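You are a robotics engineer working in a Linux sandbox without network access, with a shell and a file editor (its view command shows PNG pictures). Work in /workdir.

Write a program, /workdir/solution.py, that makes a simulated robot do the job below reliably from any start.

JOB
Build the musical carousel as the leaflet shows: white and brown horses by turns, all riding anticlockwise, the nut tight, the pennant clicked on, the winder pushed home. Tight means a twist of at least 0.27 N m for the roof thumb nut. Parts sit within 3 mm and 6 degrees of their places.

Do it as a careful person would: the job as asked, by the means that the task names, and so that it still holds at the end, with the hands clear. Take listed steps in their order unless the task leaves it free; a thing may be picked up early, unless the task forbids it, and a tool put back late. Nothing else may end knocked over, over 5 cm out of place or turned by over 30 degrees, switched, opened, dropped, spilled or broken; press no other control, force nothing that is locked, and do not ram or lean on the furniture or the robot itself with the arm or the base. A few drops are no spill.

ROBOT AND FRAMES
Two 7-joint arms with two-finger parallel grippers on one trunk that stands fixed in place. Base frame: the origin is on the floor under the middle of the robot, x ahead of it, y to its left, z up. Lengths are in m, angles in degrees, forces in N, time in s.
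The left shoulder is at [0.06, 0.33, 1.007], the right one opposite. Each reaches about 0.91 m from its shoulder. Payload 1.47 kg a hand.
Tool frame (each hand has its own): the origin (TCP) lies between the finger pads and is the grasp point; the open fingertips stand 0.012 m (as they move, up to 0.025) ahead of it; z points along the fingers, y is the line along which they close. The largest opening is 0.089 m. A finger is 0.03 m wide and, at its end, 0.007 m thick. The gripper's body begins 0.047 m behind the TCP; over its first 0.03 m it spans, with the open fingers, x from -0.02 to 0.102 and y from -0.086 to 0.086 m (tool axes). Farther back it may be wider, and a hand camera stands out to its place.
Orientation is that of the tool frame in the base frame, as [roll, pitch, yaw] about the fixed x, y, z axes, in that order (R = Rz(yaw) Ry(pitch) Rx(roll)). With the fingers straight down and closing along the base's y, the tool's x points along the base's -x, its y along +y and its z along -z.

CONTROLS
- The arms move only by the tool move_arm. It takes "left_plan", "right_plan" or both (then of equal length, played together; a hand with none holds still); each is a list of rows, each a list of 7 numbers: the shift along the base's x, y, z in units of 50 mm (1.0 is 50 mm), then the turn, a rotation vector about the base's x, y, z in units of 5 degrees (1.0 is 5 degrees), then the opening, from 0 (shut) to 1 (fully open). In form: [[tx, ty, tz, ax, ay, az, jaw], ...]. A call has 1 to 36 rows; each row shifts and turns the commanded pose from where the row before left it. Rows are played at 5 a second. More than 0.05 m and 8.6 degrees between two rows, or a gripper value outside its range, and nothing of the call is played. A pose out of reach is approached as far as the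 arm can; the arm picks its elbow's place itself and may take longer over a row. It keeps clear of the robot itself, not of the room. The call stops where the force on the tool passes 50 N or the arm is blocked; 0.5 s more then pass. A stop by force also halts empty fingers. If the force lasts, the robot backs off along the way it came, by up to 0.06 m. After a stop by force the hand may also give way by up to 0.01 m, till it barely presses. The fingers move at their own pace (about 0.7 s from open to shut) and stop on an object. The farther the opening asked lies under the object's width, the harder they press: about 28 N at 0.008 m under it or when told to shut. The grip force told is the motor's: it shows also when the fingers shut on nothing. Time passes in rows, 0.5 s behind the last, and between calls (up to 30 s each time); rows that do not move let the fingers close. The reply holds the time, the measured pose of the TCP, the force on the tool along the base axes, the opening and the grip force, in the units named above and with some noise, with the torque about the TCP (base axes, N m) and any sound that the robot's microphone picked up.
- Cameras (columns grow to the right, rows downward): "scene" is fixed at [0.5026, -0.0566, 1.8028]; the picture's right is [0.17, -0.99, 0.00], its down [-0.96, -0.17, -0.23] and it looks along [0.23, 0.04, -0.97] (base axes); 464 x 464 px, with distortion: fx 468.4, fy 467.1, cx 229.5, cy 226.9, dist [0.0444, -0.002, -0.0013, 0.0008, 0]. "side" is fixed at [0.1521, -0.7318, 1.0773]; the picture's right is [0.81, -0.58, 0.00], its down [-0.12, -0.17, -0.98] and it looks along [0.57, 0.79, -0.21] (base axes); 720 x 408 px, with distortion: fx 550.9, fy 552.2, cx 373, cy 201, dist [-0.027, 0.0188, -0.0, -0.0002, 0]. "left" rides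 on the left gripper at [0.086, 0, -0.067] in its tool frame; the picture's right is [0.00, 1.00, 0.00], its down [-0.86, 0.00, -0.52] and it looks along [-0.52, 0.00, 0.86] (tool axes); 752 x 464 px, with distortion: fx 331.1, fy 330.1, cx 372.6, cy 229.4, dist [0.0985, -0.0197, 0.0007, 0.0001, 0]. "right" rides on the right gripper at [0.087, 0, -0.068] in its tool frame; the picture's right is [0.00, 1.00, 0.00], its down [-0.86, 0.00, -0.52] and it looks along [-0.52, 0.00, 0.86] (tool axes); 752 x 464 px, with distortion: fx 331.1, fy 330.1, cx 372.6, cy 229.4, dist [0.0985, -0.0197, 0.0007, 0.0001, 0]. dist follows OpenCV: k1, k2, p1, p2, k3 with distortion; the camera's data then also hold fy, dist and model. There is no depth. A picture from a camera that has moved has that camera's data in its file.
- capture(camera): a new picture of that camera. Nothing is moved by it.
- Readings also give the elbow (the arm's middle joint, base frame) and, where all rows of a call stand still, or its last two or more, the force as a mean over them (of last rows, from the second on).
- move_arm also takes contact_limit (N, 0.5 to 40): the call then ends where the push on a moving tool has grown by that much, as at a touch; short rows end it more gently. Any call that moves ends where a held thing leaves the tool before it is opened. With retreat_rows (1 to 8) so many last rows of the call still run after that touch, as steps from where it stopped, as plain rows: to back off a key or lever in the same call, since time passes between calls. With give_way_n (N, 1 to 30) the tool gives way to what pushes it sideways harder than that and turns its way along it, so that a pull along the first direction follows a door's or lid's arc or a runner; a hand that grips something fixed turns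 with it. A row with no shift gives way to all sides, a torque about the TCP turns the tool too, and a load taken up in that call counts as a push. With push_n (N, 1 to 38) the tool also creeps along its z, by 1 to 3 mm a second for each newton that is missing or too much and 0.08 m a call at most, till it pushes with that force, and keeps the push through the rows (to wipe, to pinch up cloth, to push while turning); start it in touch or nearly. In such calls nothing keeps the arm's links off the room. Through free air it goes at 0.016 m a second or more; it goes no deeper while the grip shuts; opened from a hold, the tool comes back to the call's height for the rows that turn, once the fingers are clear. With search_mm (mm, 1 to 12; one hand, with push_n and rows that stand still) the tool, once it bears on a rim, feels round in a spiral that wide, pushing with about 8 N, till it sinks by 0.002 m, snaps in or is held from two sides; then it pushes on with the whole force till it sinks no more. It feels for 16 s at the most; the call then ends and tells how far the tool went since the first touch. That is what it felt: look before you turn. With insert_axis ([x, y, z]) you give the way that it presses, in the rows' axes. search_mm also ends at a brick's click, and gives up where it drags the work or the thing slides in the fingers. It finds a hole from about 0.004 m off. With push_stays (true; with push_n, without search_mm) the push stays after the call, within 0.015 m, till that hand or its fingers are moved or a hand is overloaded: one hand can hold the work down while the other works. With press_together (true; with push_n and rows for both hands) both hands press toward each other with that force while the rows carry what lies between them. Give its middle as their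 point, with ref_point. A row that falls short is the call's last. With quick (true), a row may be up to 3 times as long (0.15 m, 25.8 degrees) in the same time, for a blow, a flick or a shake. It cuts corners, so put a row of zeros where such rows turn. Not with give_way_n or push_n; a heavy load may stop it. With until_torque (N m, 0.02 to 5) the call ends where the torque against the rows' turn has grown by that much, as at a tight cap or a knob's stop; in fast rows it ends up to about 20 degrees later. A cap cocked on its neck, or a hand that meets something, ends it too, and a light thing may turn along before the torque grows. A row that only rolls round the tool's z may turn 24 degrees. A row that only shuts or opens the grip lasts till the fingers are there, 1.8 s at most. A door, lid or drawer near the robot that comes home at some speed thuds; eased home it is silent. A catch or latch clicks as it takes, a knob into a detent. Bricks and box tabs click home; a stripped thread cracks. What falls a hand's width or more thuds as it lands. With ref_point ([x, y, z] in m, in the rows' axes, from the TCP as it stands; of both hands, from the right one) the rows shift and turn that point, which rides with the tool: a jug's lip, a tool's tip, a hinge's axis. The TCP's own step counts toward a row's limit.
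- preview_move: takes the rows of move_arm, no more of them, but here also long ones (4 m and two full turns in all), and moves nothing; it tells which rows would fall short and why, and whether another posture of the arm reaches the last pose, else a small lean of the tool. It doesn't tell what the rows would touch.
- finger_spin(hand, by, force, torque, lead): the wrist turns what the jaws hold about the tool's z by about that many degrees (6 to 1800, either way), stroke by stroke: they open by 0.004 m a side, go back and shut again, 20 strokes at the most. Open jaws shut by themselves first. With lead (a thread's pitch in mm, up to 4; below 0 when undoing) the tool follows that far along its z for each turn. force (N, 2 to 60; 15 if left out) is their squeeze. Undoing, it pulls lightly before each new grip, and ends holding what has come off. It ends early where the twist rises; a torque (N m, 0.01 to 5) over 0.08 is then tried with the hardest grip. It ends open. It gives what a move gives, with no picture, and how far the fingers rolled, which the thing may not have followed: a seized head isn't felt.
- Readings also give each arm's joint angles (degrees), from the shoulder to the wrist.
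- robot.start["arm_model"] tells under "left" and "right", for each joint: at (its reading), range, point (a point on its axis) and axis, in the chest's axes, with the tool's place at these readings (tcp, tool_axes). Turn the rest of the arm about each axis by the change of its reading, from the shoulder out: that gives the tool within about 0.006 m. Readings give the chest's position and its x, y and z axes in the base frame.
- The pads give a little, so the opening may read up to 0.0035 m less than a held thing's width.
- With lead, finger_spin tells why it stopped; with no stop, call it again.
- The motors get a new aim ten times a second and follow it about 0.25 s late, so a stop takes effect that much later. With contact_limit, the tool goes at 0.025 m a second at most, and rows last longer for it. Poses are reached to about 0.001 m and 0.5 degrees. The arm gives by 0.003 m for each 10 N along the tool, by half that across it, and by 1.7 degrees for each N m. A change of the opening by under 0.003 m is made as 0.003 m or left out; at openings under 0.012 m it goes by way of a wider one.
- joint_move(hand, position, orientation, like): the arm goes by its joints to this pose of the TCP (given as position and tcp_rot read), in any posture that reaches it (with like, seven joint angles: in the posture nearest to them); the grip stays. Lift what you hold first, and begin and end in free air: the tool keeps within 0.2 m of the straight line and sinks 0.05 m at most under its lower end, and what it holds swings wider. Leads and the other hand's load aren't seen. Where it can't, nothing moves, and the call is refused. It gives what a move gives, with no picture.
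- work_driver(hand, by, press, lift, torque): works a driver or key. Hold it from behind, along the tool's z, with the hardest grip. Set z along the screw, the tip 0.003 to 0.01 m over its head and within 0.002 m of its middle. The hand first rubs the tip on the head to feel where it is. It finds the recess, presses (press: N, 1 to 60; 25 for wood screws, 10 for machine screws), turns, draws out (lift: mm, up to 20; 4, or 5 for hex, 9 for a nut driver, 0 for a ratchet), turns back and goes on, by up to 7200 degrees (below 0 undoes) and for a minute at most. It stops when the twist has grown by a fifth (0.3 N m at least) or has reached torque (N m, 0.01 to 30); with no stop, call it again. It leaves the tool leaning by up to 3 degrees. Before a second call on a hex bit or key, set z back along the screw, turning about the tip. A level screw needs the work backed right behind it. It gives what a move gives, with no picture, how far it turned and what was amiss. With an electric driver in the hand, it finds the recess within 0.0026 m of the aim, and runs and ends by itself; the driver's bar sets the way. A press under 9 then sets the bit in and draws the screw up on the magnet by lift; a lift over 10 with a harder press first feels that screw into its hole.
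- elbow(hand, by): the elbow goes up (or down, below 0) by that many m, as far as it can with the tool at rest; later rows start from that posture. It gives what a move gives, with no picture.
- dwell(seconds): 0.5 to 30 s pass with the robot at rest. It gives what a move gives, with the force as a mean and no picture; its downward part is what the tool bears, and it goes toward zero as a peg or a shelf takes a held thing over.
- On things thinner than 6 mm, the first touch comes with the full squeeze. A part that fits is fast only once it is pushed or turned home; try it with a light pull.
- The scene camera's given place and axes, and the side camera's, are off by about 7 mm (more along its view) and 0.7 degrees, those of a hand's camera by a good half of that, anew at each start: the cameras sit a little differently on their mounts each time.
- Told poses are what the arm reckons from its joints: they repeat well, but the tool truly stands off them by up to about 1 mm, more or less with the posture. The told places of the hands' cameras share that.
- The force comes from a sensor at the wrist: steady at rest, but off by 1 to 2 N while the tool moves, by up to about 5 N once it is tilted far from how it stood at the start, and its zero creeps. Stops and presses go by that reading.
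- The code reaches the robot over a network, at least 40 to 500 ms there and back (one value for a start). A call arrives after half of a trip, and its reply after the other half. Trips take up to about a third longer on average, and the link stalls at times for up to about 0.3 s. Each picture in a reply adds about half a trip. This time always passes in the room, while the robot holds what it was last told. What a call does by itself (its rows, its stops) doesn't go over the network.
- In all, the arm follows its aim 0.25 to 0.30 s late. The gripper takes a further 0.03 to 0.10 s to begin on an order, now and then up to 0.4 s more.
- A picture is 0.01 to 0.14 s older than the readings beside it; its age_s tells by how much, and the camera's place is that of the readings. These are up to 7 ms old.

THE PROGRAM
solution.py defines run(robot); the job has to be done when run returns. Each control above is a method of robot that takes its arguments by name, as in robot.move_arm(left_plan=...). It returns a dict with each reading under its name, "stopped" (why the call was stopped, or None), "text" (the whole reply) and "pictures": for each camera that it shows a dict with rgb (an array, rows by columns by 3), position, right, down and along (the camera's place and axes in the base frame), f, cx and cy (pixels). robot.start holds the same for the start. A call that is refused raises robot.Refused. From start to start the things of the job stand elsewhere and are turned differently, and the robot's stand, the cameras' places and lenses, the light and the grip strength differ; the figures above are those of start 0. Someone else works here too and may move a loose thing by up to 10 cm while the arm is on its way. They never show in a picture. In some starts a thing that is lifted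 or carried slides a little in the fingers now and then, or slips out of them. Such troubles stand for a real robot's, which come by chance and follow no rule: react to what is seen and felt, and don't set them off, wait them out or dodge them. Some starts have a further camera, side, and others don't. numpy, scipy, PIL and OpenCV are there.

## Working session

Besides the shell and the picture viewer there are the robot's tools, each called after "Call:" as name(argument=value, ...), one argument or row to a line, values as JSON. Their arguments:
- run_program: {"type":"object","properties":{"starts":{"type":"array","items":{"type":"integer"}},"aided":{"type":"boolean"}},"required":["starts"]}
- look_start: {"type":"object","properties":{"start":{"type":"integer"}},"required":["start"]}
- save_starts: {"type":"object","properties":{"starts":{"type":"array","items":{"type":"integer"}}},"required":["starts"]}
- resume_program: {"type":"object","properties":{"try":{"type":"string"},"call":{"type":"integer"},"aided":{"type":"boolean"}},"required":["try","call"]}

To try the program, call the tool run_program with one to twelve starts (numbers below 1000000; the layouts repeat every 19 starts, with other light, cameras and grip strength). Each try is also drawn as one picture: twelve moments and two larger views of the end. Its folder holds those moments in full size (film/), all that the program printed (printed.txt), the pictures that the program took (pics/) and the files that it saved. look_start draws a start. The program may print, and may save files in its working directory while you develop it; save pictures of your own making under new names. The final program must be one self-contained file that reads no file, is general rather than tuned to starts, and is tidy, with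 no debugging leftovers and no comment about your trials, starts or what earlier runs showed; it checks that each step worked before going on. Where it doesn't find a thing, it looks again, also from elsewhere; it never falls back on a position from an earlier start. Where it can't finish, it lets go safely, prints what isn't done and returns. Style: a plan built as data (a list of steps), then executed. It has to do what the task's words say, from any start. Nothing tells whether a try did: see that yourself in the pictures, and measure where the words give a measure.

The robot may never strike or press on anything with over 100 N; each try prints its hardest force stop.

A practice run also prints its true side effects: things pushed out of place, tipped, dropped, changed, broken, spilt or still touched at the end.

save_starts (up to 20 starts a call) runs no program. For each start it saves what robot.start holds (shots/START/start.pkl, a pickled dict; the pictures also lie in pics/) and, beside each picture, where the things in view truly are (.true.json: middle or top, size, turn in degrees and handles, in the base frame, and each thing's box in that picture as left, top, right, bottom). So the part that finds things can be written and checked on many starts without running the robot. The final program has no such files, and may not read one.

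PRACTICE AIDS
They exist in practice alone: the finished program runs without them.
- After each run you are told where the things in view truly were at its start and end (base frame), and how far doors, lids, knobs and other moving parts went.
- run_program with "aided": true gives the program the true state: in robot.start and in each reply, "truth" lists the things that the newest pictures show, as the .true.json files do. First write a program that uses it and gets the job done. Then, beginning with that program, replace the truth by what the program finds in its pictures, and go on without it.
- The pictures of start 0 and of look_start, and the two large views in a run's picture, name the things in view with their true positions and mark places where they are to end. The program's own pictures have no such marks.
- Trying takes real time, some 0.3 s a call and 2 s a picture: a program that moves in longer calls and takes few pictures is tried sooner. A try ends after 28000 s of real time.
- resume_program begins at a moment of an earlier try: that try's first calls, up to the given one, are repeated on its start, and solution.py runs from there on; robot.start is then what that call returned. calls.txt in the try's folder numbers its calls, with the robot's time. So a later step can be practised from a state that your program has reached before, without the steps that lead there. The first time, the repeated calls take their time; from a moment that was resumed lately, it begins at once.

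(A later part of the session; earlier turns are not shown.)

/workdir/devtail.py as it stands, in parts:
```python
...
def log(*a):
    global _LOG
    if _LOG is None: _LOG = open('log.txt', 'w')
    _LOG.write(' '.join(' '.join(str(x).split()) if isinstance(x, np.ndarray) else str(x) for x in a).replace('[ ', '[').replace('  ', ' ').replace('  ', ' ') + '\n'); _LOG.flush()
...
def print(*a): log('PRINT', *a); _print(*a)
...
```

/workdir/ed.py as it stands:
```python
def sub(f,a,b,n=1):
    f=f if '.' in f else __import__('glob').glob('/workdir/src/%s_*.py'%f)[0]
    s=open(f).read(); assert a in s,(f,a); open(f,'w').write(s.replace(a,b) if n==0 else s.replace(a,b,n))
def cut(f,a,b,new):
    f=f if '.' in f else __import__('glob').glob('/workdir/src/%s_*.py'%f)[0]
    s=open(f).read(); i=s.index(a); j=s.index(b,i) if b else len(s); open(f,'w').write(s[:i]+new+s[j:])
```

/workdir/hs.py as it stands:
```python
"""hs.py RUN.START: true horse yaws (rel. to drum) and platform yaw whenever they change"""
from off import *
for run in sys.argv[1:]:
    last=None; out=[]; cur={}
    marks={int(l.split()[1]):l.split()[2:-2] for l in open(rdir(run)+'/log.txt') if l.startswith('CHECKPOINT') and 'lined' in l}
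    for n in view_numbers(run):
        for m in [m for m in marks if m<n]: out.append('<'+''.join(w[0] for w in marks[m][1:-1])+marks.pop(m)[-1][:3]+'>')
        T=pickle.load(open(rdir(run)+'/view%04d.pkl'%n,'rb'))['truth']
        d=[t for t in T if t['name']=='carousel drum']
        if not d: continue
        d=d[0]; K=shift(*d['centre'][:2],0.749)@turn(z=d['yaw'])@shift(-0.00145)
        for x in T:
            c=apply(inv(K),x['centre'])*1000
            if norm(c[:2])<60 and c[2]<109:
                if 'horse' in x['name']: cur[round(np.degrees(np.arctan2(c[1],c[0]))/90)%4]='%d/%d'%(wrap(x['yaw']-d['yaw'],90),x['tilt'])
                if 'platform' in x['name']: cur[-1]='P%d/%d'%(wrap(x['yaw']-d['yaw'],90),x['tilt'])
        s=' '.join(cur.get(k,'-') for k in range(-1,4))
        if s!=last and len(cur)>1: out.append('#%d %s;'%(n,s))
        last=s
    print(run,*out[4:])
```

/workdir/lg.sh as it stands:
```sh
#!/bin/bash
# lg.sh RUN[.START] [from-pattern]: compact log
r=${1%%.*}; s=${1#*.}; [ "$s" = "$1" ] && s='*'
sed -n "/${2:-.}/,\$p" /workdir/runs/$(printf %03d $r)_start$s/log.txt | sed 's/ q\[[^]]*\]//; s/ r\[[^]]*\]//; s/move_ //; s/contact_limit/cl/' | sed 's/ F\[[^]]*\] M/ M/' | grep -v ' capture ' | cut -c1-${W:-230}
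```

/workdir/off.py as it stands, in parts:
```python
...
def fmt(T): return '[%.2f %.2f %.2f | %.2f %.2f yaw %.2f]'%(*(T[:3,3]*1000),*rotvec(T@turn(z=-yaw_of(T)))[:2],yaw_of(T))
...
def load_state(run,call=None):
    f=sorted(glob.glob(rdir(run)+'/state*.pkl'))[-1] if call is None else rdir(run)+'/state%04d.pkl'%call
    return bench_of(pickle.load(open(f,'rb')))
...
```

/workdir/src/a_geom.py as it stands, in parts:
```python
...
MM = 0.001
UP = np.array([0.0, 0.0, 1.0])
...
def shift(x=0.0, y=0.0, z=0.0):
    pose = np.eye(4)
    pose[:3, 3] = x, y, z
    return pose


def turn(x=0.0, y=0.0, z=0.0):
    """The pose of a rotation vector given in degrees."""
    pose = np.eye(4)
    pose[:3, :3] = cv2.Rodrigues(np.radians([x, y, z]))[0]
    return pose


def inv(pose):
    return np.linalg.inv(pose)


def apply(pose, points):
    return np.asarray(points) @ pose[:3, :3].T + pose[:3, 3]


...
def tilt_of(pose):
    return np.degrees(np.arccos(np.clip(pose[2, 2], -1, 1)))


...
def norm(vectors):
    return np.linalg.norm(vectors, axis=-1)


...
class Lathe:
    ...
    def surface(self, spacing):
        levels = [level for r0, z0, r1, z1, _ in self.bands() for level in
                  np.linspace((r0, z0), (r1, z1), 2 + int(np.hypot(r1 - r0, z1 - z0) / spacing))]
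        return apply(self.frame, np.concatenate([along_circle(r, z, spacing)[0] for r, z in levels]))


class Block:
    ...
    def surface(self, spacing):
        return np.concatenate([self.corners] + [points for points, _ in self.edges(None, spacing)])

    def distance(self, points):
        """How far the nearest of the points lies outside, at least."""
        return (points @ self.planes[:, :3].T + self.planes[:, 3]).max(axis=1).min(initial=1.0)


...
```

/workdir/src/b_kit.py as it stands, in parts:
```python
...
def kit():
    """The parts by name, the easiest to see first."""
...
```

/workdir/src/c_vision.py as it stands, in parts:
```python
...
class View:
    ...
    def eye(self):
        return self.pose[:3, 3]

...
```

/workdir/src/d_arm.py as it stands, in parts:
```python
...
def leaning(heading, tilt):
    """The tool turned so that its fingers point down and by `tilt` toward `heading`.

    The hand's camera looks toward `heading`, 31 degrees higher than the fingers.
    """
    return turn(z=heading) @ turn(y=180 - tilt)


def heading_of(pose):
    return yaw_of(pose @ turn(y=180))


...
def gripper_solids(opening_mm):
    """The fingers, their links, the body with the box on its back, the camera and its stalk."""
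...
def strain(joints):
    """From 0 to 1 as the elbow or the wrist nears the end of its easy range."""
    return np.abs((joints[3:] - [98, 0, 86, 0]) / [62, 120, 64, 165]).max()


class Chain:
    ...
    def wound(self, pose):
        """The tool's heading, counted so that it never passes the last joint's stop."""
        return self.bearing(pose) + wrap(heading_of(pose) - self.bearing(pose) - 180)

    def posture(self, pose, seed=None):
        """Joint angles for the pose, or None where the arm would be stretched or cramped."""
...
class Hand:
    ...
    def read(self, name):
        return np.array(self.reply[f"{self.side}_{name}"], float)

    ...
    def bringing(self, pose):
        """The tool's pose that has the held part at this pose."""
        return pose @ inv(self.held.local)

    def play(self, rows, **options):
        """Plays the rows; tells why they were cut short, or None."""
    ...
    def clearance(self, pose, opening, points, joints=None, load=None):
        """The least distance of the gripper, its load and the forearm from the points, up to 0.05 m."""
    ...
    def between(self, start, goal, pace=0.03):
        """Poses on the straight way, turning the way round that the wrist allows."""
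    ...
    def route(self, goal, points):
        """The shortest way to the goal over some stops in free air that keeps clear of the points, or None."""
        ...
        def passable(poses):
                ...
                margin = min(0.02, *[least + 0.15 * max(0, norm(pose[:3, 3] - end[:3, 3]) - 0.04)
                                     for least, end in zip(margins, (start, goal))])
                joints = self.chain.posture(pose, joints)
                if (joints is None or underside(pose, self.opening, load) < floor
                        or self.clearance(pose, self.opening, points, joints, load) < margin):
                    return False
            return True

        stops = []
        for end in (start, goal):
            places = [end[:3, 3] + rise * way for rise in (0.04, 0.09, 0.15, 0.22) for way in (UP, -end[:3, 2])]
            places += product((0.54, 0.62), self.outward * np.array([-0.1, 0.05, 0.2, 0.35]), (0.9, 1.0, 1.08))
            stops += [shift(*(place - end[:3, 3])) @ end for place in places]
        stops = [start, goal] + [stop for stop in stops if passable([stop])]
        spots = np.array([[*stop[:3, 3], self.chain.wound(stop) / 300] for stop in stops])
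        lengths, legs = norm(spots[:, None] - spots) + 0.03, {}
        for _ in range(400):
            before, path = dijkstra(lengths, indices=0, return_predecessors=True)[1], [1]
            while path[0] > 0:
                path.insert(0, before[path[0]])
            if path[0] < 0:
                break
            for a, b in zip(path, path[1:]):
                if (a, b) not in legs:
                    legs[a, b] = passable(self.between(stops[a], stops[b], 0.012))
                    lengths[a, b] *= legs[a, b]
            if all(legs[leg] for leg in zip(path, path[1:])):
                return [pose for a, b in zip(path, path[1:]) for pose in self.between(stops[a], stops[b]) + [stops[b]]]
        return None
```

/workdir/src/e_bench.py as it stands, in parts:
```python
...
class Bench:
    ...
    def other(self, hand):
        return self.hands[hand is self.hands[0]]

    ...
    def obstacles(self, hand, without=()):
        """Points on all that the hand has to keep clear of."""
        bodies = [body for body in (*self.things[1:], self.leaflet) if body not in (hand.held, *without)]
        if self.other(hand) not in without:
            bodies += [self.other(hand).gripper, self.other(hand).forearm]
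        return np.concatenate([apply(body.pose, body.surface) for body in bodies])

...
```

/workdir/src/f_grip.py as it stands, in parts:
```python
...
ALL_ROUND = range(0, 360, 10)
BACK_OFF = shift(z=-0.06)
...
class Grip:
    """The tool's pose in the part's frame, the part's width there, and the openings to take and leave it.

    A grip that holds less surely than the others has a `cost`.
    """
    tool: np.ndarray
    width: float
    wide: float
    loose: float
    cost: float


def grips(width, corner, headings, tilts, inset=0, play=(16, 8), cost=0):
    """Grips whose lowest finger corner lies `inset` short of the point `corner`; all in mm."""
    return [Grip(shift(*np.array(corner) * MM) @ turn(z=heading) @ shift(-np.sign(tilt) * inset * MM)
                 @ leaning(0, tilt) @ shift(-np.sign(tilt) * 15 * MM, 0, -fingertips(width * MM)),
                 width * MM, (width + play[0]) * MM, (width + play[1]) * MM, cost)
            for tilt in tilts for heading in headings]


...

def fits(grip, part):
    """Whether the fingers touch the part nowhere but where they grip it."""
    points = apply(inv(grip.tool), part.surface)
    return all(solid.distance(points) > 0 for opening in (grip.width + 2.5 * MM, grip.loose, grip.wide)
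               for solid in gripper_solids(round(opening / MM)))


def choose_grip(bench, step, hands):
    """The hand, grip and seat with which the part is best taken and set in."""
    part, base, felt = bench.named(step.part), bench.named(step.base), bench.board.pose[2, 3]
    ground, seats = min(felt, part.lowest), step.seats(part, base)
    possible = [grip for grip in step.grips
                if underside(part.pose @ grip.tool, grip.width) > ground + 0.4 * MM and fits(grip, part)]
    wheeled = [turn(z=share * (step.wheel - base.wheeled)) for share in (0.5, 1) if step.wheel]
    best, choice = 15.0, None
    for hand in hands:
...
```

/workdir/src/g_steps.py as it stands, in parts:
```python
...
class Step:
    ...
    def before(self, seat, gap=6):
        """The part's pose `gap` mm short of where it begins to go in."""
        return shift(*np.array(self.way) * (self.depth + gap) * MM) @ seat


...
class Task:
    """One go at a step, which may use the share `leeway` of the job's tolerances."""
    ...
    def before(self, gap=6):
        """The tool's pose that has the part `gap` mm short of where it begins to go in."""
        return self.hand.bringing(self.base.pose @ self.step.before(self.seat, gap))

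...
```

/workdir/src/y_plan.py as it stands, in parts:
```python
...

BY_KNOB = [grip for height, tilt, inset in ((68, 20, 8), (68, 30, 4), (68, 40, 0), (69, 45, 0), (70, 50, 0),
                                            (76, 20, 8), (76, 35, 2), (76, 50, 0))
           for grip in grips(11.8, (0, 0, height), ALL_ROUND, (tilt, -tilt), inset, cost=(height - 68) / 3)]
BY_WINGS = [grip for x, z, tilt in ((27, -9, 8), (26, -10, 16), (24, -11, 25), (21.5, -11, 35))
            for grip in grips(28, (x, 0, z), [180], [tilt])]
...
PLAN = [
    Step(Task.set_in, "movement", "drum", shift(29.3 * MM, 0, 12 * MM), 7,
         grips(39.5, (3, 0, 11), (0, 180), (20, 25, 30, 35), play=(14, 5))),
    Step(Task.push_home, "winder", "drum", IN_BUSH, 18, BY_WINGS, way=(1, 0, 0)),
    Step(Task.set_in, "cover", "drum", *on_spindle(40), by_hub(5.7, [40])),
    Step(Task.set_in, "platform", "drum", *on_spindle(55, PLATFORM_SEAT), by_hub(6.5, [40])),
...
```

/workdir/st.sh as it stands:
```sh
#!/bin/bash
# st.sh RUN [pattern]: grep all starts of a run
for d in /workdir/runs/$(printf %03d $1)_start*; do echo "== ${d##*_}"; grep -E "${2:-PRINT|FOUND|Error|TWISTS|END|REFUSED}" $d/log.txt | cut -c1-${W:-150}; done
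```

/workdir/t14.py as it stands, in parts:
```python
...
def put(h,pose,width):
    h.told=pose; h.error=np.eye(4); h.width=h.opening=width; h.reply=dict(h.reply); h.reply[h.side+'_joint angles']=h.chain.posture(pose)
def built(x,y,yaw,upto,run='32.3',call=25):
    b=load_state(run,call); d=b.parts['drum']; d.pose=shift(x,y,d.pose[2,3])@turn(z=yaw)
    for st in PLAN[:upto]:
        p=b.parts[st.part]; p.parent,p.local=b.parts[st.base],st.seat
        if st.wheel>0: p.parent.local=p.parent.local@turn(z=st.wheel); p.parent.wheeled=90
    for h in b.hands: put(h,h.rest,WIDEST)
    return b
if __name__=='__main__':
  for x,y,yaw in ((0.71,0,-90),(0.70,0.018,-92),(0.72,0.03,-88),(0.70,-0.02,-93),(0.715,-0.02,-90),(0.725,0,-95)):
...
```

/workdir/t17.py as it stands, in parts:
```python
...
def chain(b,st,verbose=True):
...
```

```bash
cd /workdir && W=130 ./lg.sh 35.34 "STEP screw" | grep -E "^(LEFT|SIGHT|PECK|TRUE|TWISTS|SNUG)" | head -14; echo; W=110 ./st.sh 35 "STEP mount" | sed 's/STEP mount the //; s/ horse//; s/\[.*//' | tr '\n' ';' | sed 's/==/\n/g'
```

```text
TRUE nut [0.578, 0.082, 0.761] off [0.24 -0.69 -0.32] yaw -92.0 believed -91.8 tilt 0 [0.749, 0.773]
SIGHT [-0.01 -0.23 -0.19 | -0.92 0.58 yaw -0.00] base [-0.26 0.00 0.01 | 0.00 0.00 yaw 0.05] [0.7, 0.78, 0.0, 0.79]
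TRUE nut [0.706, -0.01, 0.98] off [0.02 -0. -0.3 ] yaw -92.0 believed -91.9 tilt 0 [0.968, 0.992]
PECK [-0.47 -0.16 6.59 | -0.01 0.05 yaw -0.21]
SNUG [707.89 -7.69 949.85] [705.74 -9.63 749.12 | 0.00 0.00 yaw -91.78]
LEFT nut [-0.02 -0.11 0.47 | 0.43 0.23 yaw 0.00] dru 74/27 cov 96/23 pla 89/167 roo 88/905 col 76/18 fwhor 80/208 swhor 51/9 fbhor
TRUE nut [0.707, -0.01, 0.961] off [0.11 0.01 -0.66] yaw -72.0 believed -90.9 tilt 0 [0.949, 0.973]
TRUE drum [0.707, -0.012, 0.854] off [-0.06 -0.52 -0.74] yaw -89.0 believed -90.9 tilt 0 [0.749, 0.96]
TRUE winder [0.709, -0.084, 0.772] off [0.4 -0.05 -1.13] yaw -89.0 believed -88.2 tilt 11 [0.766, 0.779]
TRUE nut [0.707, -0.01, 0.961] off [0.29 -0.35 -0.62] yaw -72.0 believed -89.3 tilt 0 [0.949, 0.973]
TWISTS [0. 0.21 0.24 0.23 0.14 0.09 0.13 0.05 0.21 0.26 0.31 0.37 0.36] 27.9
LEFT nut [-0.88 -0.34 -0.15 | 0.06 0.10 yaw 0.00] dru 82/261 cov 97/47 pla 87/113 roo 79/446 col 89/98 fwhor 59/48 swhor 74/269 fb
TRUE nut [0.708, -0.01, 0.961] off [0.73 -0.55 -0.02] yaw -80.0 believed -89.6 tilt 0 [0.949, 0.973]
TRUE drum [0.708, -0.011, 0.854] off [0.36 0.8 -0.72] yaw -90.0 believed -89.6 tilt 0 [0.749, 0.96]


 start34;first brown right heading -150 tilt 20 ;second brown right heading -30 tilt 20 ;first white right heading -30 tilt 40 ;first white right heading -30 tilt 40 ;first white right heading -30 tilt 40 ;first white right heading -30 tilt 40 ;second white right heading -150 tilt 20 ;
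 start35;first brown right heading -150 tilt 20 ;second brown right heading -20 tilt 30 ;first white right heading -20 tilt 40 ;second white right heading -150 tilt 20 ;
 start36;first brown right heading -150 tilt 20 ;second brown right heading -30 tilt 30 ;first white right heading -30 tilt 40 ;first white right heading 150 tilt 40 ;second white right heading -150 tilt 20 ;
 start37;first brown right heading -150 tilt 20 ;first brown left heading -150 tilt 40 ;second brown right heading -20 tilt 30 ;first white right heading -30 tilt 40 ;second white right heading -150 tilt 20 ;
 start38;first brown right heading -150 tilt 20 ;first brown left heading -170 tilt 30 ;second brown right heading -20 tilt 30 ;first white right heading -20 tilt 40 ;second white right heading -150 tilt 20 ;second white left heading -150 tilt 40 ;
 start39;first brown right heading -150 tilt 20 ;second brown right heading -30 tilt 30 ;first white right heading -30 tilt 40 ;second white right heading -150 tilt 20 ;
 start40;first brown right heading -150 tilt 20 ;
 start41;first brown right heading -150 tilt 20 ;second brown right heading -30 tilt 30 ;first white right heading -30 tilt 40 ;second white right heading -150 tilt 20 ;
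```

```bash
cd /workdir && W=150 ./lg.sh 35.40 "STEP mount" | grep -E "^(LEFT|SIGHT|PECK|TRUE|AT|COAX|PRINT|TAKE|REFIT|SEARCH)" | head -16;  echo; W=150 ./lg.sh 35.37 "STEP mount" | grep -E "^(LEFT|SIGHT|PECK|TRUE|AT|COAX|PRINT|TAKE|REFIT|SEARCH)" | head -12; echo;  W=150 ./lg.sh 35.38 "STEP mount" | grep -E "^(LEFT|SIGHT|PECK|TRUE|AT|COAX|PRINT|TAKE|REFIT|SEARCH|ASKEW)" | head -22
```

```text
TAKE first brown horse [0.02 0.24 0.00 | 0.14 -0.01 yaw -0.14] err [0.23 -0.17 0.03 | 0.03 -0.01 yaw 0.01] dru 68/71 cov 74/19 pla 86/145 roo 91/123 c
TRUE first brown horse [0.635, -0.163, 0.797] off [-1.14 -0.13 0.73] yaw -92.0 believed -91.5 tilt 6 [0.746, 0.847]
REFIT [0.43 0.47 0.47 0.18 0.21 0.28 0.3 0.28 0.32 0.54 0.21 0.35 0.29 0.22 0.13 0.41 0.23 0.28 0.29 0.42 0.47 0.64 0.64 0.64]
SIGHT [0.35 1.03 -0.14 | 1.47 -1.05 yaw 32.19] base [-0.19 -0.30 -0.05 | 0.53 0.62 yaw 0.11] [0.52, 0.74, 0.85, 0.83]
TRUE first brown horse [0.7, -0.022, 0.875] off [-0.16 0.23 1.22] yaw 30.0 believed 29.4 tilt 1 [0.826, 0.923]
PECK [-0.36 0.59 5.41 | 0.11 -0.09 yaw 0.30]
AT [-0.25 0.76 5.11 | 0.21 -0.10 yaw 0.33]
AT [0.11 1.14 5.01 | 0.49 -0.30 yaw 0.43]
AT [0.49 0.85 4.61 | 0.48 -0.40 yaw 0.43]
AT [0.09 1.12 5.41 | 0.40 -0.00 yaw 0.49]
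AT [-0.20 0.81 4.91 | 0.40 -0.00 yaw 0.49]
AT [-0.13 1.23 3.91 | 0.59 -0.11 yaw 0.56]
AT [0.17 0.20 3.70 | 0.21 -0.10 yaw 0.23]
AT [0.37 0.47 3.50 | 0.30 -0.10 yaw 0.26]
AT [0.27 0.47 3.40 | 0.30 -0.10 yaw 0.26]
AT [0.27 0.73 3.40 | 0.40 -0.10 yaw 0.29]

TAKE first brown horse [0.04 0.12 -0.00 | -0.05 0.72 yaw -0.33] err [-0.11 0.19 0.44 | 0.04 -0.03 yaw -0.03] dru 68/75 cov 90/15 pla 80/143 roo 88/143
TRUE first brown horse [0.637, -0.173, 0.797] off [-0.77 -0.11 -0.51] yaw -92.0 believed -91.5 tilt 6 [0.746, 0.847]
REFIT [0.46 0.57 0.54 0.18 0.21 0.26 0.27 0.51 0.26 0.67 0.18 0.39 0.3 0.17 0.13 0.58 0.22 0.26 0.33 0.51 0.67 0.67 0.49 0.48]
SIGHT [0.33 1.57 -1.02 | 1.54 -0.52 yaw 19.84] base [0.48 0.62 -0.04 | 0.72 0.23 yaw 0.45] [0.55, 0.76, 0.85, 0.86]
TRUE first brown horse [0.703, -0.029, 0.874] off [0.82 -0.11 0.18] yaw 19.0 believed 18.6 tilt 1 [0.825, 0.922]
PECK [-0.20 0.24 7.93 | -0.17 -0.07 yaw 0.07]
AT [0.26 0.32 3.53 | -0.15 -0.17 yaw 0.07]
AT [0.13 0.48 3.53 | -0.06 -0.15 yaw 0.10]
AT [0.03 0.38 3.43 | -0.06 -0.15 yaw 0.10]
AT [-0.24 0.34 3.43 | -0.08 -0.05 yaw 0.00]
AT [-0.34 0.34 3.43 | -0.08 -0.05 yaw 0.10]
AT [-0.07 0.48 3.43 | -0.06 -0.15 yaw 0.10]

TAKE first brown horse [0.08 0.24 0.00 | 0.17 0.26 yaw -0.21] err [0.29 0.37 -0.15 | 0.03 -0.01 yaw -0.02] dru 85/111 cov 88/23 pla 72/78 roo 82/143 c
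TRUE first brown horse [0.572, -0.236, 0.797] off [-0.91 0.43 1.93] yaw -91.0 believed -91.0 tilt 5 [0.747, 0.847]
REFIT [0.32 0.47 0.5 0.32 0.2 0.39 0.38 0.17 0.31 0.19 0.48 0.4 0.15 0.51 0.18 0.47 0.17 0.24 0.32 0.41 0.54 0.65 0.65 0.54]
SIGHT [-0.74 1.58 0.55 | 3.45 -3.37 yaw 28.81] base [-0.20 -0.27 -0.05 | 0.18 -0.03 yaw -0.21] [0.5, 0.78, 0.81, 0.89]
TRUE first brown horse [0.7, -0.052, 0.875] off [0.08 -0.12 1.79] yaw 29.0 believed 27.7 tilt 5 [0.825, 0.925]
PECK [0.22 0.02 14.09 | -0.08 -0.11 yaw 0.38]
COAX [-0.12 -0.09 14.21 | -0.28 0.09 yaw 0.03] [-2.2 1.1 0.8]
COAX [0.29 -0.22 13.91 | -0.18 0.09 yaw 0.05] [-2.5 1.2 2.2]
COAX [0.24 0.64 13.40 | -0.09 -0.00 yaw 0.18] [-2.8 1.6 2.6]
REFIT [0.68 0.64]
SIGHT [-0.84 -0.61 1.27 | -0.38 0.93 yaw 0.16] base [-2.99 -5.73 0.08 | 0.22 -0.78 yaw -6.57] [0.51, 0.79, 0.49, 0.75]
TRUE first brown horse [0.704, -0.05, 0.875] off [0.52 0.52 1.82] yaw 0.0 believed -0.9 tilt 2 [0.826, 0.923]
PECK [-0.14 0.12 10.83 | 0.41 -0.21 yaw 0.41]
COAX [0.02 -0.19 11.04 | 0.31 -0.12 yaw 0.18] [-2.5 1. 1.8]
COAX [-0.14 0.35 10.84 | 0.41 -0.11 yaw 0.21] [-2.8 1. 2.9]
COAX [-0.25 0.60 10.64 | 0.50 -0.11 yaw 0.24] [-3. 1.2 3.8]
REFIT [0.67 0.64 0.65 0.21 0.31 0.63 0.64 0.62 0.28 0.64 0.22 0.64 0.43 0.44 0.24 0.65 0.15 0.23 0.35 0.64 0.64 0.38 0.36 0.35]
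SIGHT [0.16 0.32 -0.81 | 0.09 -0.24 yaw -0.21] base [-0.27 -0.56 0.01 | 1.71 0.19 yaw 5.10] [0.47, 0.79, 0.15, 0.1]
TRUE first brown horse [0.703, -0.044, 0.873] off [0.52 -0.32 1.68] yaw -6.0 believed -7.7 tilt 1 [0.825, 0.921]
PECK [0.20 -1.04 11.39 | 0.70 0.01 yaw -0.10]
COAX [-0.04 -0.62 11.59 | 0.80 -0.10 yaw 0.12] [-2.2 0.3 0.1]
COAX [0.60 -0.55 10.51 | 0.80 0.00 yaw 0.12] [-2.1 0.2 0.4]
```

```bash
cd /workdir && cat > sw.py <<'EOF'
import glob,re,sys,collections
R=collections.defaultdict(list)
for r in sys.argv[1:]:
  for f in sorted(glob.glob('runs/%03d_start*/log.txt'%int(r))):
    k=None
    for l in open(f):
        if l.startswith('STEP'):
            m=re.search(r'horse (\w+) heading (\S+) tilt (\S+) \[(\S+) (\S+) (\S+) \| (\S+) (\S+)',l); k=None
            if m:
                import numpy as np
                h=float(m[2]); ax=np.array([float(m[7]),float(m[8])]); s=ax@[-np.sin(np.radians(h)),np.cos(np.radians(h))]
                k=(int(h),int(float(m[3])*(1 if s>0 else -1)),round(float(m[6]))); w=None
        elif k and ' g2' in l and w is None: w=re.search(r' w(\S+)',l)[1]
        elif k and l.startswith('SIGHT'):
            R[k].append('%.0f'%float(re.search(r'yaw (\S+)\]',l)[1])+'/'+w); k=None
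for k in sorted(R): print(k,*R[k])
EOF
python sw.py 30 33 35
```

```text
(-170, -30, 97) 0/11.6
(-150, -40, 97) -1/11.6 0/11.6
(-150, -20, 97) -0/11.5 4/11.5 -0/11.5 6/12.0 13/11.5 13/11.5 10/11.6 18/11.5 0/11.7 16/11.7 19/11.5 21/11.5 1/12.0 6/11.6 20/11.7 8/12.0 1/11.7 10/11.7 1/11.7 0/11.5 1/11.5 20/11.6 1/11.6 29/11.6 34/11.6 6/11.9 13/11.5 32/11.7 -0/11.5 1/11.5
(-140, -30, 97) 12/11.5 5/11.6 1/11.6 13/11.5 29/11.6 2/11.7
(-130, -30, 97) 15/11.7
(-30, -40, 97) -2/11.7 -2/11.5 -2/11.5 -2/11.7 -2/11.7 -2/11.5 -2/11.6 -2/11.5 -2/11.5
(-30, -30, 97) -1/11.5 0/11.5 -0/11.5
(-30, -20, 97) 0/11.5 0/11.7
(-20, -40, 97) -2/11.5 -0/11.6 -1/11.6 -1/11.5 -1/11.7 -2/11.6
(-20, -30, 97) -1/11.7 -0/11.6 -1/11.6
(0, 40, 97) 1/12.1
(40, 40, 97) -0/11.7 6/12.1 0/11.5 2/11.6 19/11.5 14/11.5 0/11.7
(50, 30, 97) 24/11.6 18/11.5
(140, 40, 97) 0/11.6
(150, 40, 97) -0/11.5
(180, -110, 90) 0/12.0
(180, -80, 82) 0/11.6
```

```bash
cd /workdir && cat > t18.py <<'EOF'
from t14 import *
p=kit()['first brown horse']; S=p.surface[norm(p.surface[:,:2])>7]
S=np.concatenate([s.surface(0.001) for s in p.solids[1:]])
ins={20:8,30:4,40:0}
for h,t in ((-170,-30),(-150,-40),(-150,-20),(-140,-30),(-130,-30),(-30,-40),(-30,-30),(-30,-20),(-20,-40),(-20,-30),(0,40),(40,40),(50,30),(140,40),(150,40)):
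    g=grips(11.8,(0,0,68),[h],[t],ins[abs(t)])[0]; pts=apply(inv(g.tool),S)
    print(h,t,['%.1f'%(1000*min(s.distance(pts) for s in gripper_solids(o))) for o in (12,14,20,28)])
EOF
python t18.py; W=200 ./lg.sh 35.40 "STEP mount" | head -14 | cut -c1-150; python hs.py 35.40 | head -8 | cut -c1-200
```

```text
-170 -30 ['3.5', '3.4', '5.0', '5.7']
-150 -40 ['2.7', '2.7', '2.7', '3.5']
-150 -20 ['0.6', '0.5', '1.0', '1.8']
-140 -30 ['1.4', '1.4', '1.3', '2.1']
-130 -30 ['0.4', '0.3', '0.3', '0.7']
-30 -40 ['5.1', '5.1', '5.1', '5.1']
-30 -30 ['3.8', '3.8', '3.8', '3.9']
-30 -20 ['0.4', '0.4', '1.0', '1.5']
-20 -40 ['6.2', '6.2', '6.2', '7.1']
-20 -30 ['4.6', '4.5', '4.8', '5.7']
0 40 ['4.6', '5.4', '6.5', '8.0']
40 40 ['1.6', '1.6', '1.5', '1.9']
50 30 ['0.4', '0.3', '0.3', '0.7']
140 40 ['3.6', '3.6', '3.6', '3.6']
150 40 ['5.1', '5.1', '5.1', '5.1']
STEP mount the first brown horse right heading -150 tilt 20 [-2.10 -1.21 96.54 | -80.00 138.56 yaw -150.00]
 #199 l n36 t495 p[503.8 466.2 1024.4] F[0.5 -0.1 -0.4] T[0.01 0.07 0.01] w30.8 g0
 #200 l n3 t497 p[500.4 479.3 1028.9] M[0.62 0.26 -0.16] T[-0.03 0.07 0.01] w31.2 g0
 #201 r n16 t501 p[630.6 -153.1 903.4] M[0.36 -0.75 -0.38] T[0.09 0.05 -0.01] w49.9 g0
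TAKE first brown horse [0.02 0.24 0.00 | 0.14 -0.01 yaw -0.14] err [0.23 -0.17 0.03 | 0.03 -0.01 yaw 0.01] dru 68/71 cov 74/19 pla 86/145 roo 91/123 c
TRUE first brown horse [0.635, -0.163, 0.797] off [-1.14 -0.13 0.73] yaw -92.0 believed -91.5 tilt 6 [0.746, 0.847]
 #203 r n3 t504 p[631.9 -158.7 878.8] F[-0.1 -0.6 -0.2] T[0.09 -0.01 0.01] w27.9 g0
 #204 r n7 {'cl': 4} t506 p[637.5 -164.9 845. ] F[0.3 -0.4 -0.2] T[0.05 0.05 -0.01] w27.9 g0
 #205 r n2 t507 p[636.8 -165.3 845.3] F[0. -0.5 -0.3] T[0.06 0.01 0. ] w27.9 g0
 #206 r n2 t509 p[636.9 -165.7 845.9] M[0.23 -1.03 0.89] T[0.04 0.05 0. ] w11.7 g28
 #207 r n4 t511 p[636.7 -165.6 871.1] F[0.2 -0.7 -0.5] T[0.09 0.03 -0.01] w11.7 g28
 #208 r n14 t515 p[699.3 -23.1 924. ] M[-0.21 -0.21 -0.63] T[0.03 -0.1 -0.01] w11.7 g28
 #209 l n18 t519 p[651.4 66.8 926. ] M[1.64 0.53 -0.84] T[-0.13 0.14 -0.11] w88.9 g0
CHECKPOINT 209 lined first brown horse cpu 72
35.40 <fbhor> #235 P0/1 1/1 - - -;
```

```bash
cd /workdir; grep CHECKPOINT runs/035_start34/log.txt | sed -n 14,16p; cat > t19.py <<'EOF'
from t14 import *
b=load_state('35.34',203); h=b.hands[1]; st=PLAN[6]; p=h.held
goal=h.bringing(b.parts['platform'].pose@st.before(st.seat)); pts=b.obstacles(h)
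for n,pose in (('start',h.pose),('goal',goal)):
    j=h.chain.posture(pose); print(n,fmt(pose),j,h.chain.wound(pose),h.clearance(pose,h.opening,pts,j,h.load))
    for r in (0.04,0.09,0.15):
        for w in (UP,-pose[:3,2]):
            q=shift(*r*w)@pose; j=h.chain.posture(q); print('  ',r,j,'%.3f'%h.clearance(q,h.opening,pts,j,h.load))
print(h.read('joint angles'))
EOF
python t19.py
```

```text
CHECKPOINT 203 trouble cpu 76
CHECKPOINT 239 trouble cpu 94
CHECKPOINT 275 trouble cpu 113
start [567.34 -334.60 870.88 | -123.44 60.52 yaw -108.74] [ -14.38   12.37    0.    125.58   59.38   50.26 -114.09] 56.50490261531563 0.011870089617933767
   0.04 [ -14.93    7.88    0.    124.72   55.61   53.47 -108.64] 0.049
   0.04 [ -18.44    8.33    0.    125.64   55.07   54.79 -111.82] 0.042
   0.09 [ -15.66    3.24    0.    122.4    51.56   58.06 -102.27] 0.050
   0.09 [ -23.62    4.25    0.    124.33   50.44   61.15 -109.55] 0.050
   0.15 [-16.55  -0.8    0.   117.81  47.73  64.24 -95.32] 0.050
   0.15 [ -29.84    0.93    0.    120.77   46.03   69.53 -107.62] 0.050
goal [703.54 37.89 923.12 | 75.93 117.64 yaw 146.96] [ 39.78  50.94   0.    58.22 -42.86  64.34  89.43] -32.636440312460024 0.005999982661582956
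   0.04 [ 40.11  49.77   0.    54.19 -41.35  68.4   85.9 ] 0.027
   0.04 [ 42.13  47.71   0.    58.8  -42.08  67.8   89.29] 0.030
   0.09 [ 40.6   50.51   0.    45.43 -39.65  74.83  80.79] 0.036
   0.09 [ 45.17  44.81   0.    57.57 -41.14  72.85  88.73] 0.050
   0.15 None 0.041
   0.15 [ 48.98  43.29   0.    52.8  -40.24  80.07  87.45] 0.050
[-83.8  36.7  74.2 130.   13.   30.4 -83.3]
```

```bash
cd /workdir && cat >> t19.py <<'EOF'
for w in (UP,-goal[:3,2]): print([round(1000*h.clearance(shift(*r*w)@goal,h.opening,pts,None,h.load)) for r in np.arange(0,0.1,0.01)])
for w in (UP,-h.pose[:3,2]): print([round(1000*h.clearance(shift(*r*w)@h.pose,h.opening,pts,None,h.load)) for r in np.arange(0,0.1,0.01)])
t=time.time(); r=h.route(goal,pts); print(r and len(r),time.time()-t)
a,c=shift(z=0.15)@h.pose,goal@shift(z=-0.15)
j=None
for q in h.between(a,c):
    j=h.chain.posture(q,j); print(j is not None and j.round(),end=' ')
EOF
python t19.py | tail -5 | cut -c1-900
```

```text
[6, 14, 21, 28, 30, 32, 36, 36, 46, 50]
[12, 21, 31, 41, 49, 50, 50, 50, 50, 50]
[12, 19, 27, 35, 42, 50, 50, 50, 50, 50]
None 5.4583845138549805
[-11.  -5.   0. 123.  50.  56. -89.] [ -5.  -7.   0. 127.  50.  46. -81.] [  2.  -9.   0. 130.  49.  37. -72.] [  8.  -9.   0. 132.  46.  28. -60.] False False False False [ 26.   1.   0. 121. -36.  23.  52.] [ 31.   5.   0. 114. -41.  31.  64.] [ 36.  10.   0. 107. -43.  40.  72.] [ 40.  16.   0.  97. -43.  49.  79.] [ 43.  23.   0.  86. -43.  58.  83.] [ 46.  31.   0.  73. -42.  68.  86.] [ 49.  43.   0.  53. -40.  80.  87.] 
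```

```bash
cd /workdir && python - <<'EOF'
from ed import *
cut('f','def fits(grip, part):','def choose_grip','''def fits(grip, part):
    """Whether the fingers touch the part nowhere but where they grip it, even if they come a little too deep."""
    points = apply(inv(grip.tool), np.r_[part.surface, part.surface + part.play ** 2 * 0.45 * MM * UP])
    return all(solid.distance(points) > 0 for opening in (grip.width + 2.5 * MM, grip.loose, grip.wide)
               for solid in gripper_solids(round(opening / MM)))


''')
EOF
cat > t18.py <<'EOF'
from t14 import *
p=kit()['first brown horse']; S=np.concatenate([s.surface(0.001) for s in p.solids[1:]])
def gap(g): pts=apply(inv(g.tool),S); return 1000*min(s.distance(pts) for o in (12,14,20,28) for s in gripper_solids(o))
G=[(h,sg*t,z,grips(11.8,(0,0,z),[h],[sg*t],i)[0]) for z,t,i in ((68,20,8),(68,30,4),(68,40,0),(69,45,0),(70,50,0),(72,20,8),(71,30,4),(71,40,0),(74,10,10)) for sg in (1,-1) for h in range(-180,180,10)]
G=[(*g,gap(g[3])) for g in G]; G=[g for g in G if g[4]>2.6]
for i in (4,5,6,7):
    b=built(0.705,0,-91,i); st=PLAN[i]; part,base=b.parts[st.part],b.parts[st.base]
    for hand in b.hands[1:]:
        pts=b.obstacles(hand,without=[part,b.other(hand)]); out=[]
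        for h,t,z,g,gp in G:
            take=part.pose@g.tool; leaves=[base.pose@turn(z=w)@st.seat@g.tool for w in {0,st.wheel/2,st.wheel}]
            sts=[(take,g.wide),(take@BACK_OFF,g.wide),(base.pose@st.before(st.seat)@g.tool,g.width)]+[(l@k,g.loose) for l in leaves for k in (np.eye(4),BACK_OFF)]
            s,c=0,1
            for pose,op in sts:
                j=hand.chain.posture(pose)
                if j is None: s=2; break
                s=max(s,strain(j)); c=min(c,hand.clearance(pose,op,pts,j))
            if s<0.93 and c>0.004: out.append('%d,%d,%d:g%.1f s%d c%d'%(h,t,z,gp,100*s,1000*c))
        print(st.part,hand.side,'; '.join(out))
EOF
python t18.py
```

```text
first brown horse right 50,20,72:g2.9 s88 c10; -160,-20,72:g4.7 s71 c4; -150,-20,72:g4.3 s71 c9; -140,-20,72:g3.7 s68 c11; -130,-20,72:g2.9 s71 c10; 50,30,71:g2.9 s85 c9; -130,-30,71:g2.9 s85 c9; -140,-10,74:g2.7 s56 c4
second brown horse right 150,30,68:g3.8 s92 c12; -30,-30,68:g3.8 s92 c12; -20,-20,72:g2.9 s84 c4; 150,30,71:g5.3 s91 c13; -30,-30,71:g5.3 s91 c13
first white horse right 150,30,68:g3.8 s78 c12; 160,30,68:g4.5 s65 c9; 170,30,68:g5.0 s71 c5; -30,-30,68:g3.8 s78 c12; -20,-30,68:g4.5 s67 c9; -10,-30,68:g5.0 s70 c5; -180,40,68:g7.3 s86 c4; 150,40,68:g5.1 s64 c14; 160,40,68:g6.2 s58 c12; 170,40,68:g6.9 s71 c8; -30,-40,68:g5.1 s71 c14; -20,-40,68:g6.2 s73 c12; -10,-40,68:g6.9 s76 c8; 0,-40,68:g7.3 s86 c4; -180,45,69:g6.6 s90 c7; 150,45,69:g4.6 s59 c15; 160,45,69:g5.6 s56 c15; 170,45,69:g6.3 s73 c6; -30,-45,69:g4.6 s75 c15; -20,-45,69:g5.6 s76 c15; -10,-45,69:g6.3 s78 c6; 0,-45,69:g6.6 s90 c7; -180,50,70:g6.1 s91 c7; 140,50,70:g3.1 s90 c13; 150,50,70:g4.3 s60 c16; 160,50,70:g5.2 s56 c15; 170,50,70:g5.8 s73 c7; -40,-50,70:g3.1 s90 c13; -30,-50,70:g4.3 s78 c16; -20,-50,70:g5.2 s79 c15; -10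,-50,70:g5.8 s80 c7; 0,-50,70:g6.1 s91 c7; 160,20,72:g2.9 s84 c5; -20,-20,72:g2.9 s84 c4; 150,30,71:g5.3 s79 c13; 160,30,71:g6.1 s66 c9; 170,30,71:g6.6 s71 c4; -30,-30,71:g5.3 s79 c13; -20,-30,71:g6.1 s67 c9; -10,-30,71:g6.6 s70 c4; 150,40,71:g7.0 s65 c14; 160,40,71:g8.1 s58 c12; 170,40,71:g8.8 s71 c8; -30,-40,71:g7.0 s71 c14; -20,-40,71:g8.1 s73 c12; -10,-40,71:g8.8 s76 c8
second white horse right 50,20,72:g2.9 s88 c10; -160,-20,72:g4.7 s71 c4; -150,-20,72:g4.3 s71 c9; -140,-20,72:g3.7 s68 c11; -130,-20,72:g2.9 s72 c10; 50,30,71:g2.9 s85 c9; -130,-30,71:g2.9 s85 c9; -140,-10,74:g2.7 s61 c4
```

```bash
cd /workdir && python - <<'EOF'
from ed import *
sub('f','part.surface + part.play ** 2 * 0.45 * MM * UP]','part.surface + grip.spare * UP]')
sub('f','where they grip it, even if they come a little too deep."""','where they grip it."""')
sub('f','''    A grip that holds less surely than the others has a `cost`.
''','''    A grip that holds less surely than the others has a `cost`; its fingers may come too deep by `spare`.
''')
sub('f','''    cost: float

''','''    cost: float
    spare: float = 0

''')
sub('f','play=(16, 8), cost=0):','play=(16, 8), cost=0, spare=0):')
sub('f','(width + play[1]) * MM, cost)','(width + play[1]) * MM, cost, spare * MM)')
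cut('y','BY_KNOB =','BY_WINGS =','''BY_KNOB = [grip for height, tilt, inset in ((73, 20, 8), (72, 30, 4), (70, 40, 0), (71, 50, 0), (76, 20, 8), (76, 35, 2))
           for grip in grips(11.8, (0, 0, height), ALL_ROUND, (tilt, -tilt), inset, cost=height // 76, spare=5)]
''')
cut('d','        stops = []\n','        spots = np.array','''        stops = []
        for end in (start, goal):
            stops += [shift(*rise * way) @ end for rise in (0.04, 0.09, 0.15, 0.22) for way in (UP, -end[:3, 2])]
            for place in product((0.54, 0.62), self.outward * np.array([-0.1, 0.05, 0.2, 0.35]), (0.9, 1.0, 1.08)):
                stops += [shift(*(place - end[:3, 3])) @ end, shift(*place) @ leaning(heading_of(end), 0)]
        stops = [start, goal] + [stop for stop in stops if passable([stop])]
''')
sub('d','''        spots = np.array([[*stop[:3, 3], self.chain.wound(stop) / 300] for stop in stops])''','''        spots = np.array([[*stop[:3, 3], self.chain.wound(stop) / 300, stop[2, 0] / 5] for stop in stops])''')
sub('d','''                    lengths[a, b] *= legs[a, b]
''','''                    lengths[a, b] *= legs[a, b]
                    lengths[[stop for stop in (a, b) if stop > 1 and not legs[a, b]]] *= 1.1
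''')
EOF
cat > t11.py <<'EOF'
"""feasibility of all steps (with routes) for drum offsets"""
from t14 import *
def trial(x,y,yaw,steps=None):
    out=[]
    for i,st in enumerate(PLAN):
        if steps and not any(s in st.part for s in steps) or st.action is Task.tighten: continue
        b=built(x,y,yaw,i); p=b.parts[st.part]; t=time.time()
        try:
            h,g,seat=choose_grip(b,st,b.hands); take=p.pose@g.tool; leave=b.parts[st.base].pose@seat@g.tool
            c=h.clearance(leave,g.loose,b.obstacles(h,without=[p,b.other(h)]))/MM
            put(h,h.rest,0.05); r1=h.route(take@BACK_OFF,b.obstacles(h)); r2=[0]
            if not p.parent:
                put(h,shift(z=0.025)@take,g.width); h.held=p; p.parent=h; p.local=inv(g.tool)
                r2=h.route(h.bringing(b.parts[st.base].pose@st.before(seat)),b.obstacles(h))
            out.append('%s %s h%.0f t%.0f s%.2f c%.0f r%s/%s %.0fs'%(st.part[:9],h.side[0],heading_of(g.tool),(180-tilt_of(g.tool))*np.sign(-g.tool[2,0]),strain(h.chain.posture(b.parts[st.base].pose@st.before(seat)@g.tool)),c,r1 and len(r1),r2 and len(r2),time.time()-t))
        except Trouble as e: out.append(st.part+' NONE')
    print(x,y,yaw,'; '.join(out),flush=True)
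if __name__=='__main__':
  for x,y,yaw in ((0.705,-0.01,-92),(0.71,0.015,-90),(0.72,0.03,-88),(0.70,0.02,-100)): trial(x,y,yaw,sys.argv[1:] or None)
EOF
python t19.py | tail -2 | head -1;  python t11.py horse
```

```text
35 2.826720952987671
0.705 -0.01 -92 first bro r h-150 t-20 s0.68 c9 r14/16 3s; second br r h-30 t-30 s0.76 c14 r21/26 4s; first whi r h-30 t-50 s0.60 c16 r23/35 5s; second wh r h-150 t-20 s0.68 c9 r14/16 3s
0.71 0.015 -90 first bro r h-150 t-20 s0.65 c9 r14/16 3s; second br r h-20 t-30 s0.70 c10 r22/26 4s; first whi r h-30 t-50 s0.64 c16 r23/35 5s; second wh r h-150 t-20 s0.65 c9 r14/16 3s
0.72 0.03 -88 first bro r h-150 t-20 s0.61 c9 r14/14 3s; second br r h-20 t-30 s0.84 c10 r22/25 4s; first whi r h-20 t-50 s0.56 c16 r24/33 5s; second wh r h-150 t-20 s0.61 c9 r14/14 2s
0.7 0.02 -100 first bro r h-150 t-20 s0.68 c9 r14/15 3s; second br r h-10 t-30 s0.71 c4 r23/28 4s; first whi r h-20 t-50 s0.66 c16 r24/33 6s; second wh r h-150 t-20 s0.68 c9 r14/15 3s
```

```bash
cd /workdir && for s in 34 35 39 41; do W=140 ./lg.sh 35.$s "STEP set in the pennant" | grep -E "^(LEFT|SIGHT|PECK|TRUE pen|AT|COAX|STEP)" | head -8 | grep -v "^STEP click" | sed 's/ base \[[^]]*\]//; s/ dru .*//'; echo; done
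```

```text
STEP set in the pennant right heading 180 tilt 35 [4.02 -0.00 30.53 | -0.00 -145.00 yaw 180.00]
TRUE pennant [0.574, -0.054, 0.768] off [0.2 0.18 -0.01] yaw -92.0 believed -90.2 tilt 0 [0.749, 0.787]
SIGHT [-0.31 -0.05 0.38 | 0.12 5.36 yaw -3.29] [0.68, 0.68, 0.0, 0.71]
TRUE pennant [0.708, -0.017, 0.998] off [0.77 2.18 -0.18] yaw -92.0 believed -93.2 tilt 0 [0.979, 1.017]
PECK [-0.43 0.58 5.03 | -0.18 -0.23 yaw -0.00]
COAX [-0.28 -0.12 4.03 | -0.19 -0.13 yaw -0.00] [0.9 1.9 0.3]
COAX [-0.23 0.48 2.33 | -0.18 -0.23 yaw -0.00] [-0.7 1.4 0.2]
AT [-0.33 0.48 2.33 | -0.18 -0.23 yaw -0.00]

STEP set in the pennant right heading 170 tilt 35 [3.96 -0.70 30.53 | -25.18 -142.80 yaw 170.00]
TRUE pennant [0.585, -0.029, 0.768] off [0.46 -0.72 -0.17] yaw -90.0 believed -88.2 tilt 0 [0.749, 0.787]
SIGHT [0.19 -0.03 0.39 | -0.11 -0.18 yaw -0.64] [0.68, 0.0, 0.0, 0.74]
TRUE pennant [0.716, 0.016, 0.998] off [-0.38 -1.25 -0.12] yaw -89.0 believed -88.1 tilt 0 [0.979, 1.017]
PECK [0.15 0.19 0.74 | -0.06 0.03 yaw -0.40]
AT [0.30 0.28 0.74 | -0.08 -0.06 yaw -0.40]
LEFT pennant [-0.20 -0.00 0.20 | -0.03 0.43 yaw -0.04]
TRUE pennant [0.716, 0.017, 0.986] off [-0.32 -0.85 0.26] yaw -89.0 believed -88.2 tilt 0 [0.967, 1.005]

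STEP set in the pennant right heading 180 tilt 35 [4.02 -0.00 30.53 | -0.00 -145.00 yaw 180.00]
TRUE pennant [0.577, -0.042, 0.768] off [-0.13 0.04 0.2 ] yaw -90.0 believed -88.5 tilt 0 [0.749, 0.787]
SIGHT [0.41 -0.01 -0.12 | 0.33 1.66 yaw -10.49] [0.63, 0.0, 0.0, 0.79]
TRUE pennant [0.704, 0.006, 0.999] off [-0.81 -0.34 0.23] yaw -107.0 believed -101.0 tilt 0 [0.98, 1.018]
PECK [-0.76 -0.03 4.18 | 0.07 0.38 yaw -2.65]
COAX [-0.53 0.21 3.99 | 0.14 0.49 yaw -2.71] [-1.3 2.3 1.6]
COAX [-0.42 -0.04 1.69 | 0.06 0.48 yaw -2.65] [-1.1 2.4 1.3]
AT [-0.53 0.11 0.99 | 0.14 0.49 yaw -2.71]

STEP set in the pennant right heading 170 tilt 35 [3.96 -0.70 30.53 | -25.18 -142.80 yaw 170.00]
TRUE pennant [0.58, -0.047, 0.768] off [-0.27 -0.5 -0.95] yaw -90.0 believed -88.5 tilt 0 [0.749, 0.787]
SIGHT [0.11 -0.12 -0.01 | -0.05 0.06 yaw -0.75] [0.73, 0.0, 0.0, 0.84]
TRUE pennant [0.71, -0.003, 0.998] off [-0.31 -0.91 -0.91] yaw -88.0 believed -88.0 tilt 0 [0.978, 1.017]
PECK [-0.17 -0.51 5.99 | 0.11 -0.12 yaw -0.05]
COAX [-0.32 -0.30 5.79 | 0.12 -0.02 yaw -0.05] [-0.9 1. 2.3]
COAX [-0.31 -0.20 5.79 | 0.12 -0.02 yaw -0.05] [-0.7 1.1 3.3]
COAX [-0.43 -0.43 1.09 | 0.04 -0.01 yaw 0.01] [-1.1 1.7 0.1]
```

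```bash
cd /workdir && W=140 ./lg.sh 35.34 "STEP set in the pennant" | grep -m1 REFIT; W=175 ./lg.sh 35.36 "STEP screw" | grep -E "^(LEFT|SIGHT|PECK|TRUE|STROKE|SNUG|STEP|COAX)|until" | sed "s/{[^}]*}//" | head -24
```

```text
REFIT [0.61 0.59 0.61 0.5 0.31 0.59 0.57 0.59 0.48 0.55 0.61 0.71]
STEP screw on the nut left heading -60 tilt 25 [1.47 -2.55 30.93 | -134.23 -77.50 yaw -60.00]
TRUE nut [0.573, 0.098, 0.761] off [-0.47 0.09 -0.39] yaw -92.0 believed -91.6 tilt 0 [0.749, 0.773]
SIGHT [-0.03 0.35 0.43 | -0.47 -0.59 yaw 0.00] base [0.44 0.31 -0.02 | 0.00 0.00 yaw 0.01] [0.67, 0.78, 0.0, 0.61]
TRUE nut [0.7, 0.006, 0.979] off [-1.06 -0.28 -1.48] yaw -92.0 believed -91.9 tilt 0 [0.967, 0.991]
PECK [-0.44 -0.32 7.48 | -0.34 0.19 yaw 0.28]
STROKE [700.99 5.46 956.66] [106, 112, 118, 124, 130, 136, 142, 148, 154, 160, 166, 172, 178, -176, -170, -164, -158]
 #358 l n15  t787 p[698.3 9. 986.2] M[-1.92 0.73 4.88] T[0.02 0. 0.01] w0.0 g
 #364 l n15  t800 p[700.2 8.6 986.8] M[-2.29 1.46 4.67] T[0.05 -0.01 0.03] w
 #370 l n15  t813 p[700.4 8.7 986.4] M[-1.8 1.08 4.62] T[0.07 0.04 0. ] w0.0
 #376 l n15  t826 p[700.7 8.7 986.6] M[-2.35 1.14 4.34] T[0.05 0.03 0.02] w0
 #382 l n15  t840 p[700.1 10.1 985.7] M[-1.66 1.24 4.36] T[0.03 -0.02 0.02] 
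 #388 l n15  t853 p[701.4 11.5 985.4] M[-1.41 1.23 4.68] T[0.05 0.01 0. ] w0
 #394 l n15  t866 p[701.9 11.8 985.1] M[-1.27 0.63 4.07] T[0.03 -0.03 0.02] 
 #400 l n15  t880 p[701.8 12.4 985.2] M[-1.2 0.58 3.79] T[0.05 -0.02 0.01] w
 #406 l n15  t893 p[703. 12.2 985.2] M[-0.85 0.54 4.2 ] T[0.03 -0.02 0.02] w
 #412 l n15  t906 p[703. 13.1 985. ] M[-1.81 1.25 4.59] T[0.01 -0.02 0.01] w
 #418 l n15  t921 p[701. 9.3 984.6] M[-3.29 -1.42 4.8 ] T[0.04 0.07 0.03] w5
 #424 l n15  t935 p[702.2 10.4 983.9] M[-3.36 1.35 4.64] T[0.07 0.06 0.02] w5.
 #430 l n15  t949 p[699.9 7.2 982.7] M[-3. -0.88 4.31] T[-0.02 0.05 0.02] w5
 #436 l n15  t962 p[698.7 8.6 983.6] M[-1.02 -2.32 4.76] T[0.01 0.03 0. ] w5
 #442 l n15  t974 p[697. 7.3 987. ] F[-0.9 -1.2 1.9] T[0.07 0.12 0.04] w0.0 
 #448 l n15  t982 p[697.1 6.9 987.4] F[0.7 -1. 0.5] T[0.14 0.12 0.07] w0.0 g
 #454 l n15  t992 p[697.1 8.1 987.2] F[0. 0.2 0.4] T[0. 0.01 -0.01] w0.0 g23
 #460 l n15  t1003 p[697.9 9. 983.5] M[-1.35 -0.97 5.02] T[0.04 0.03 0.04] w
```

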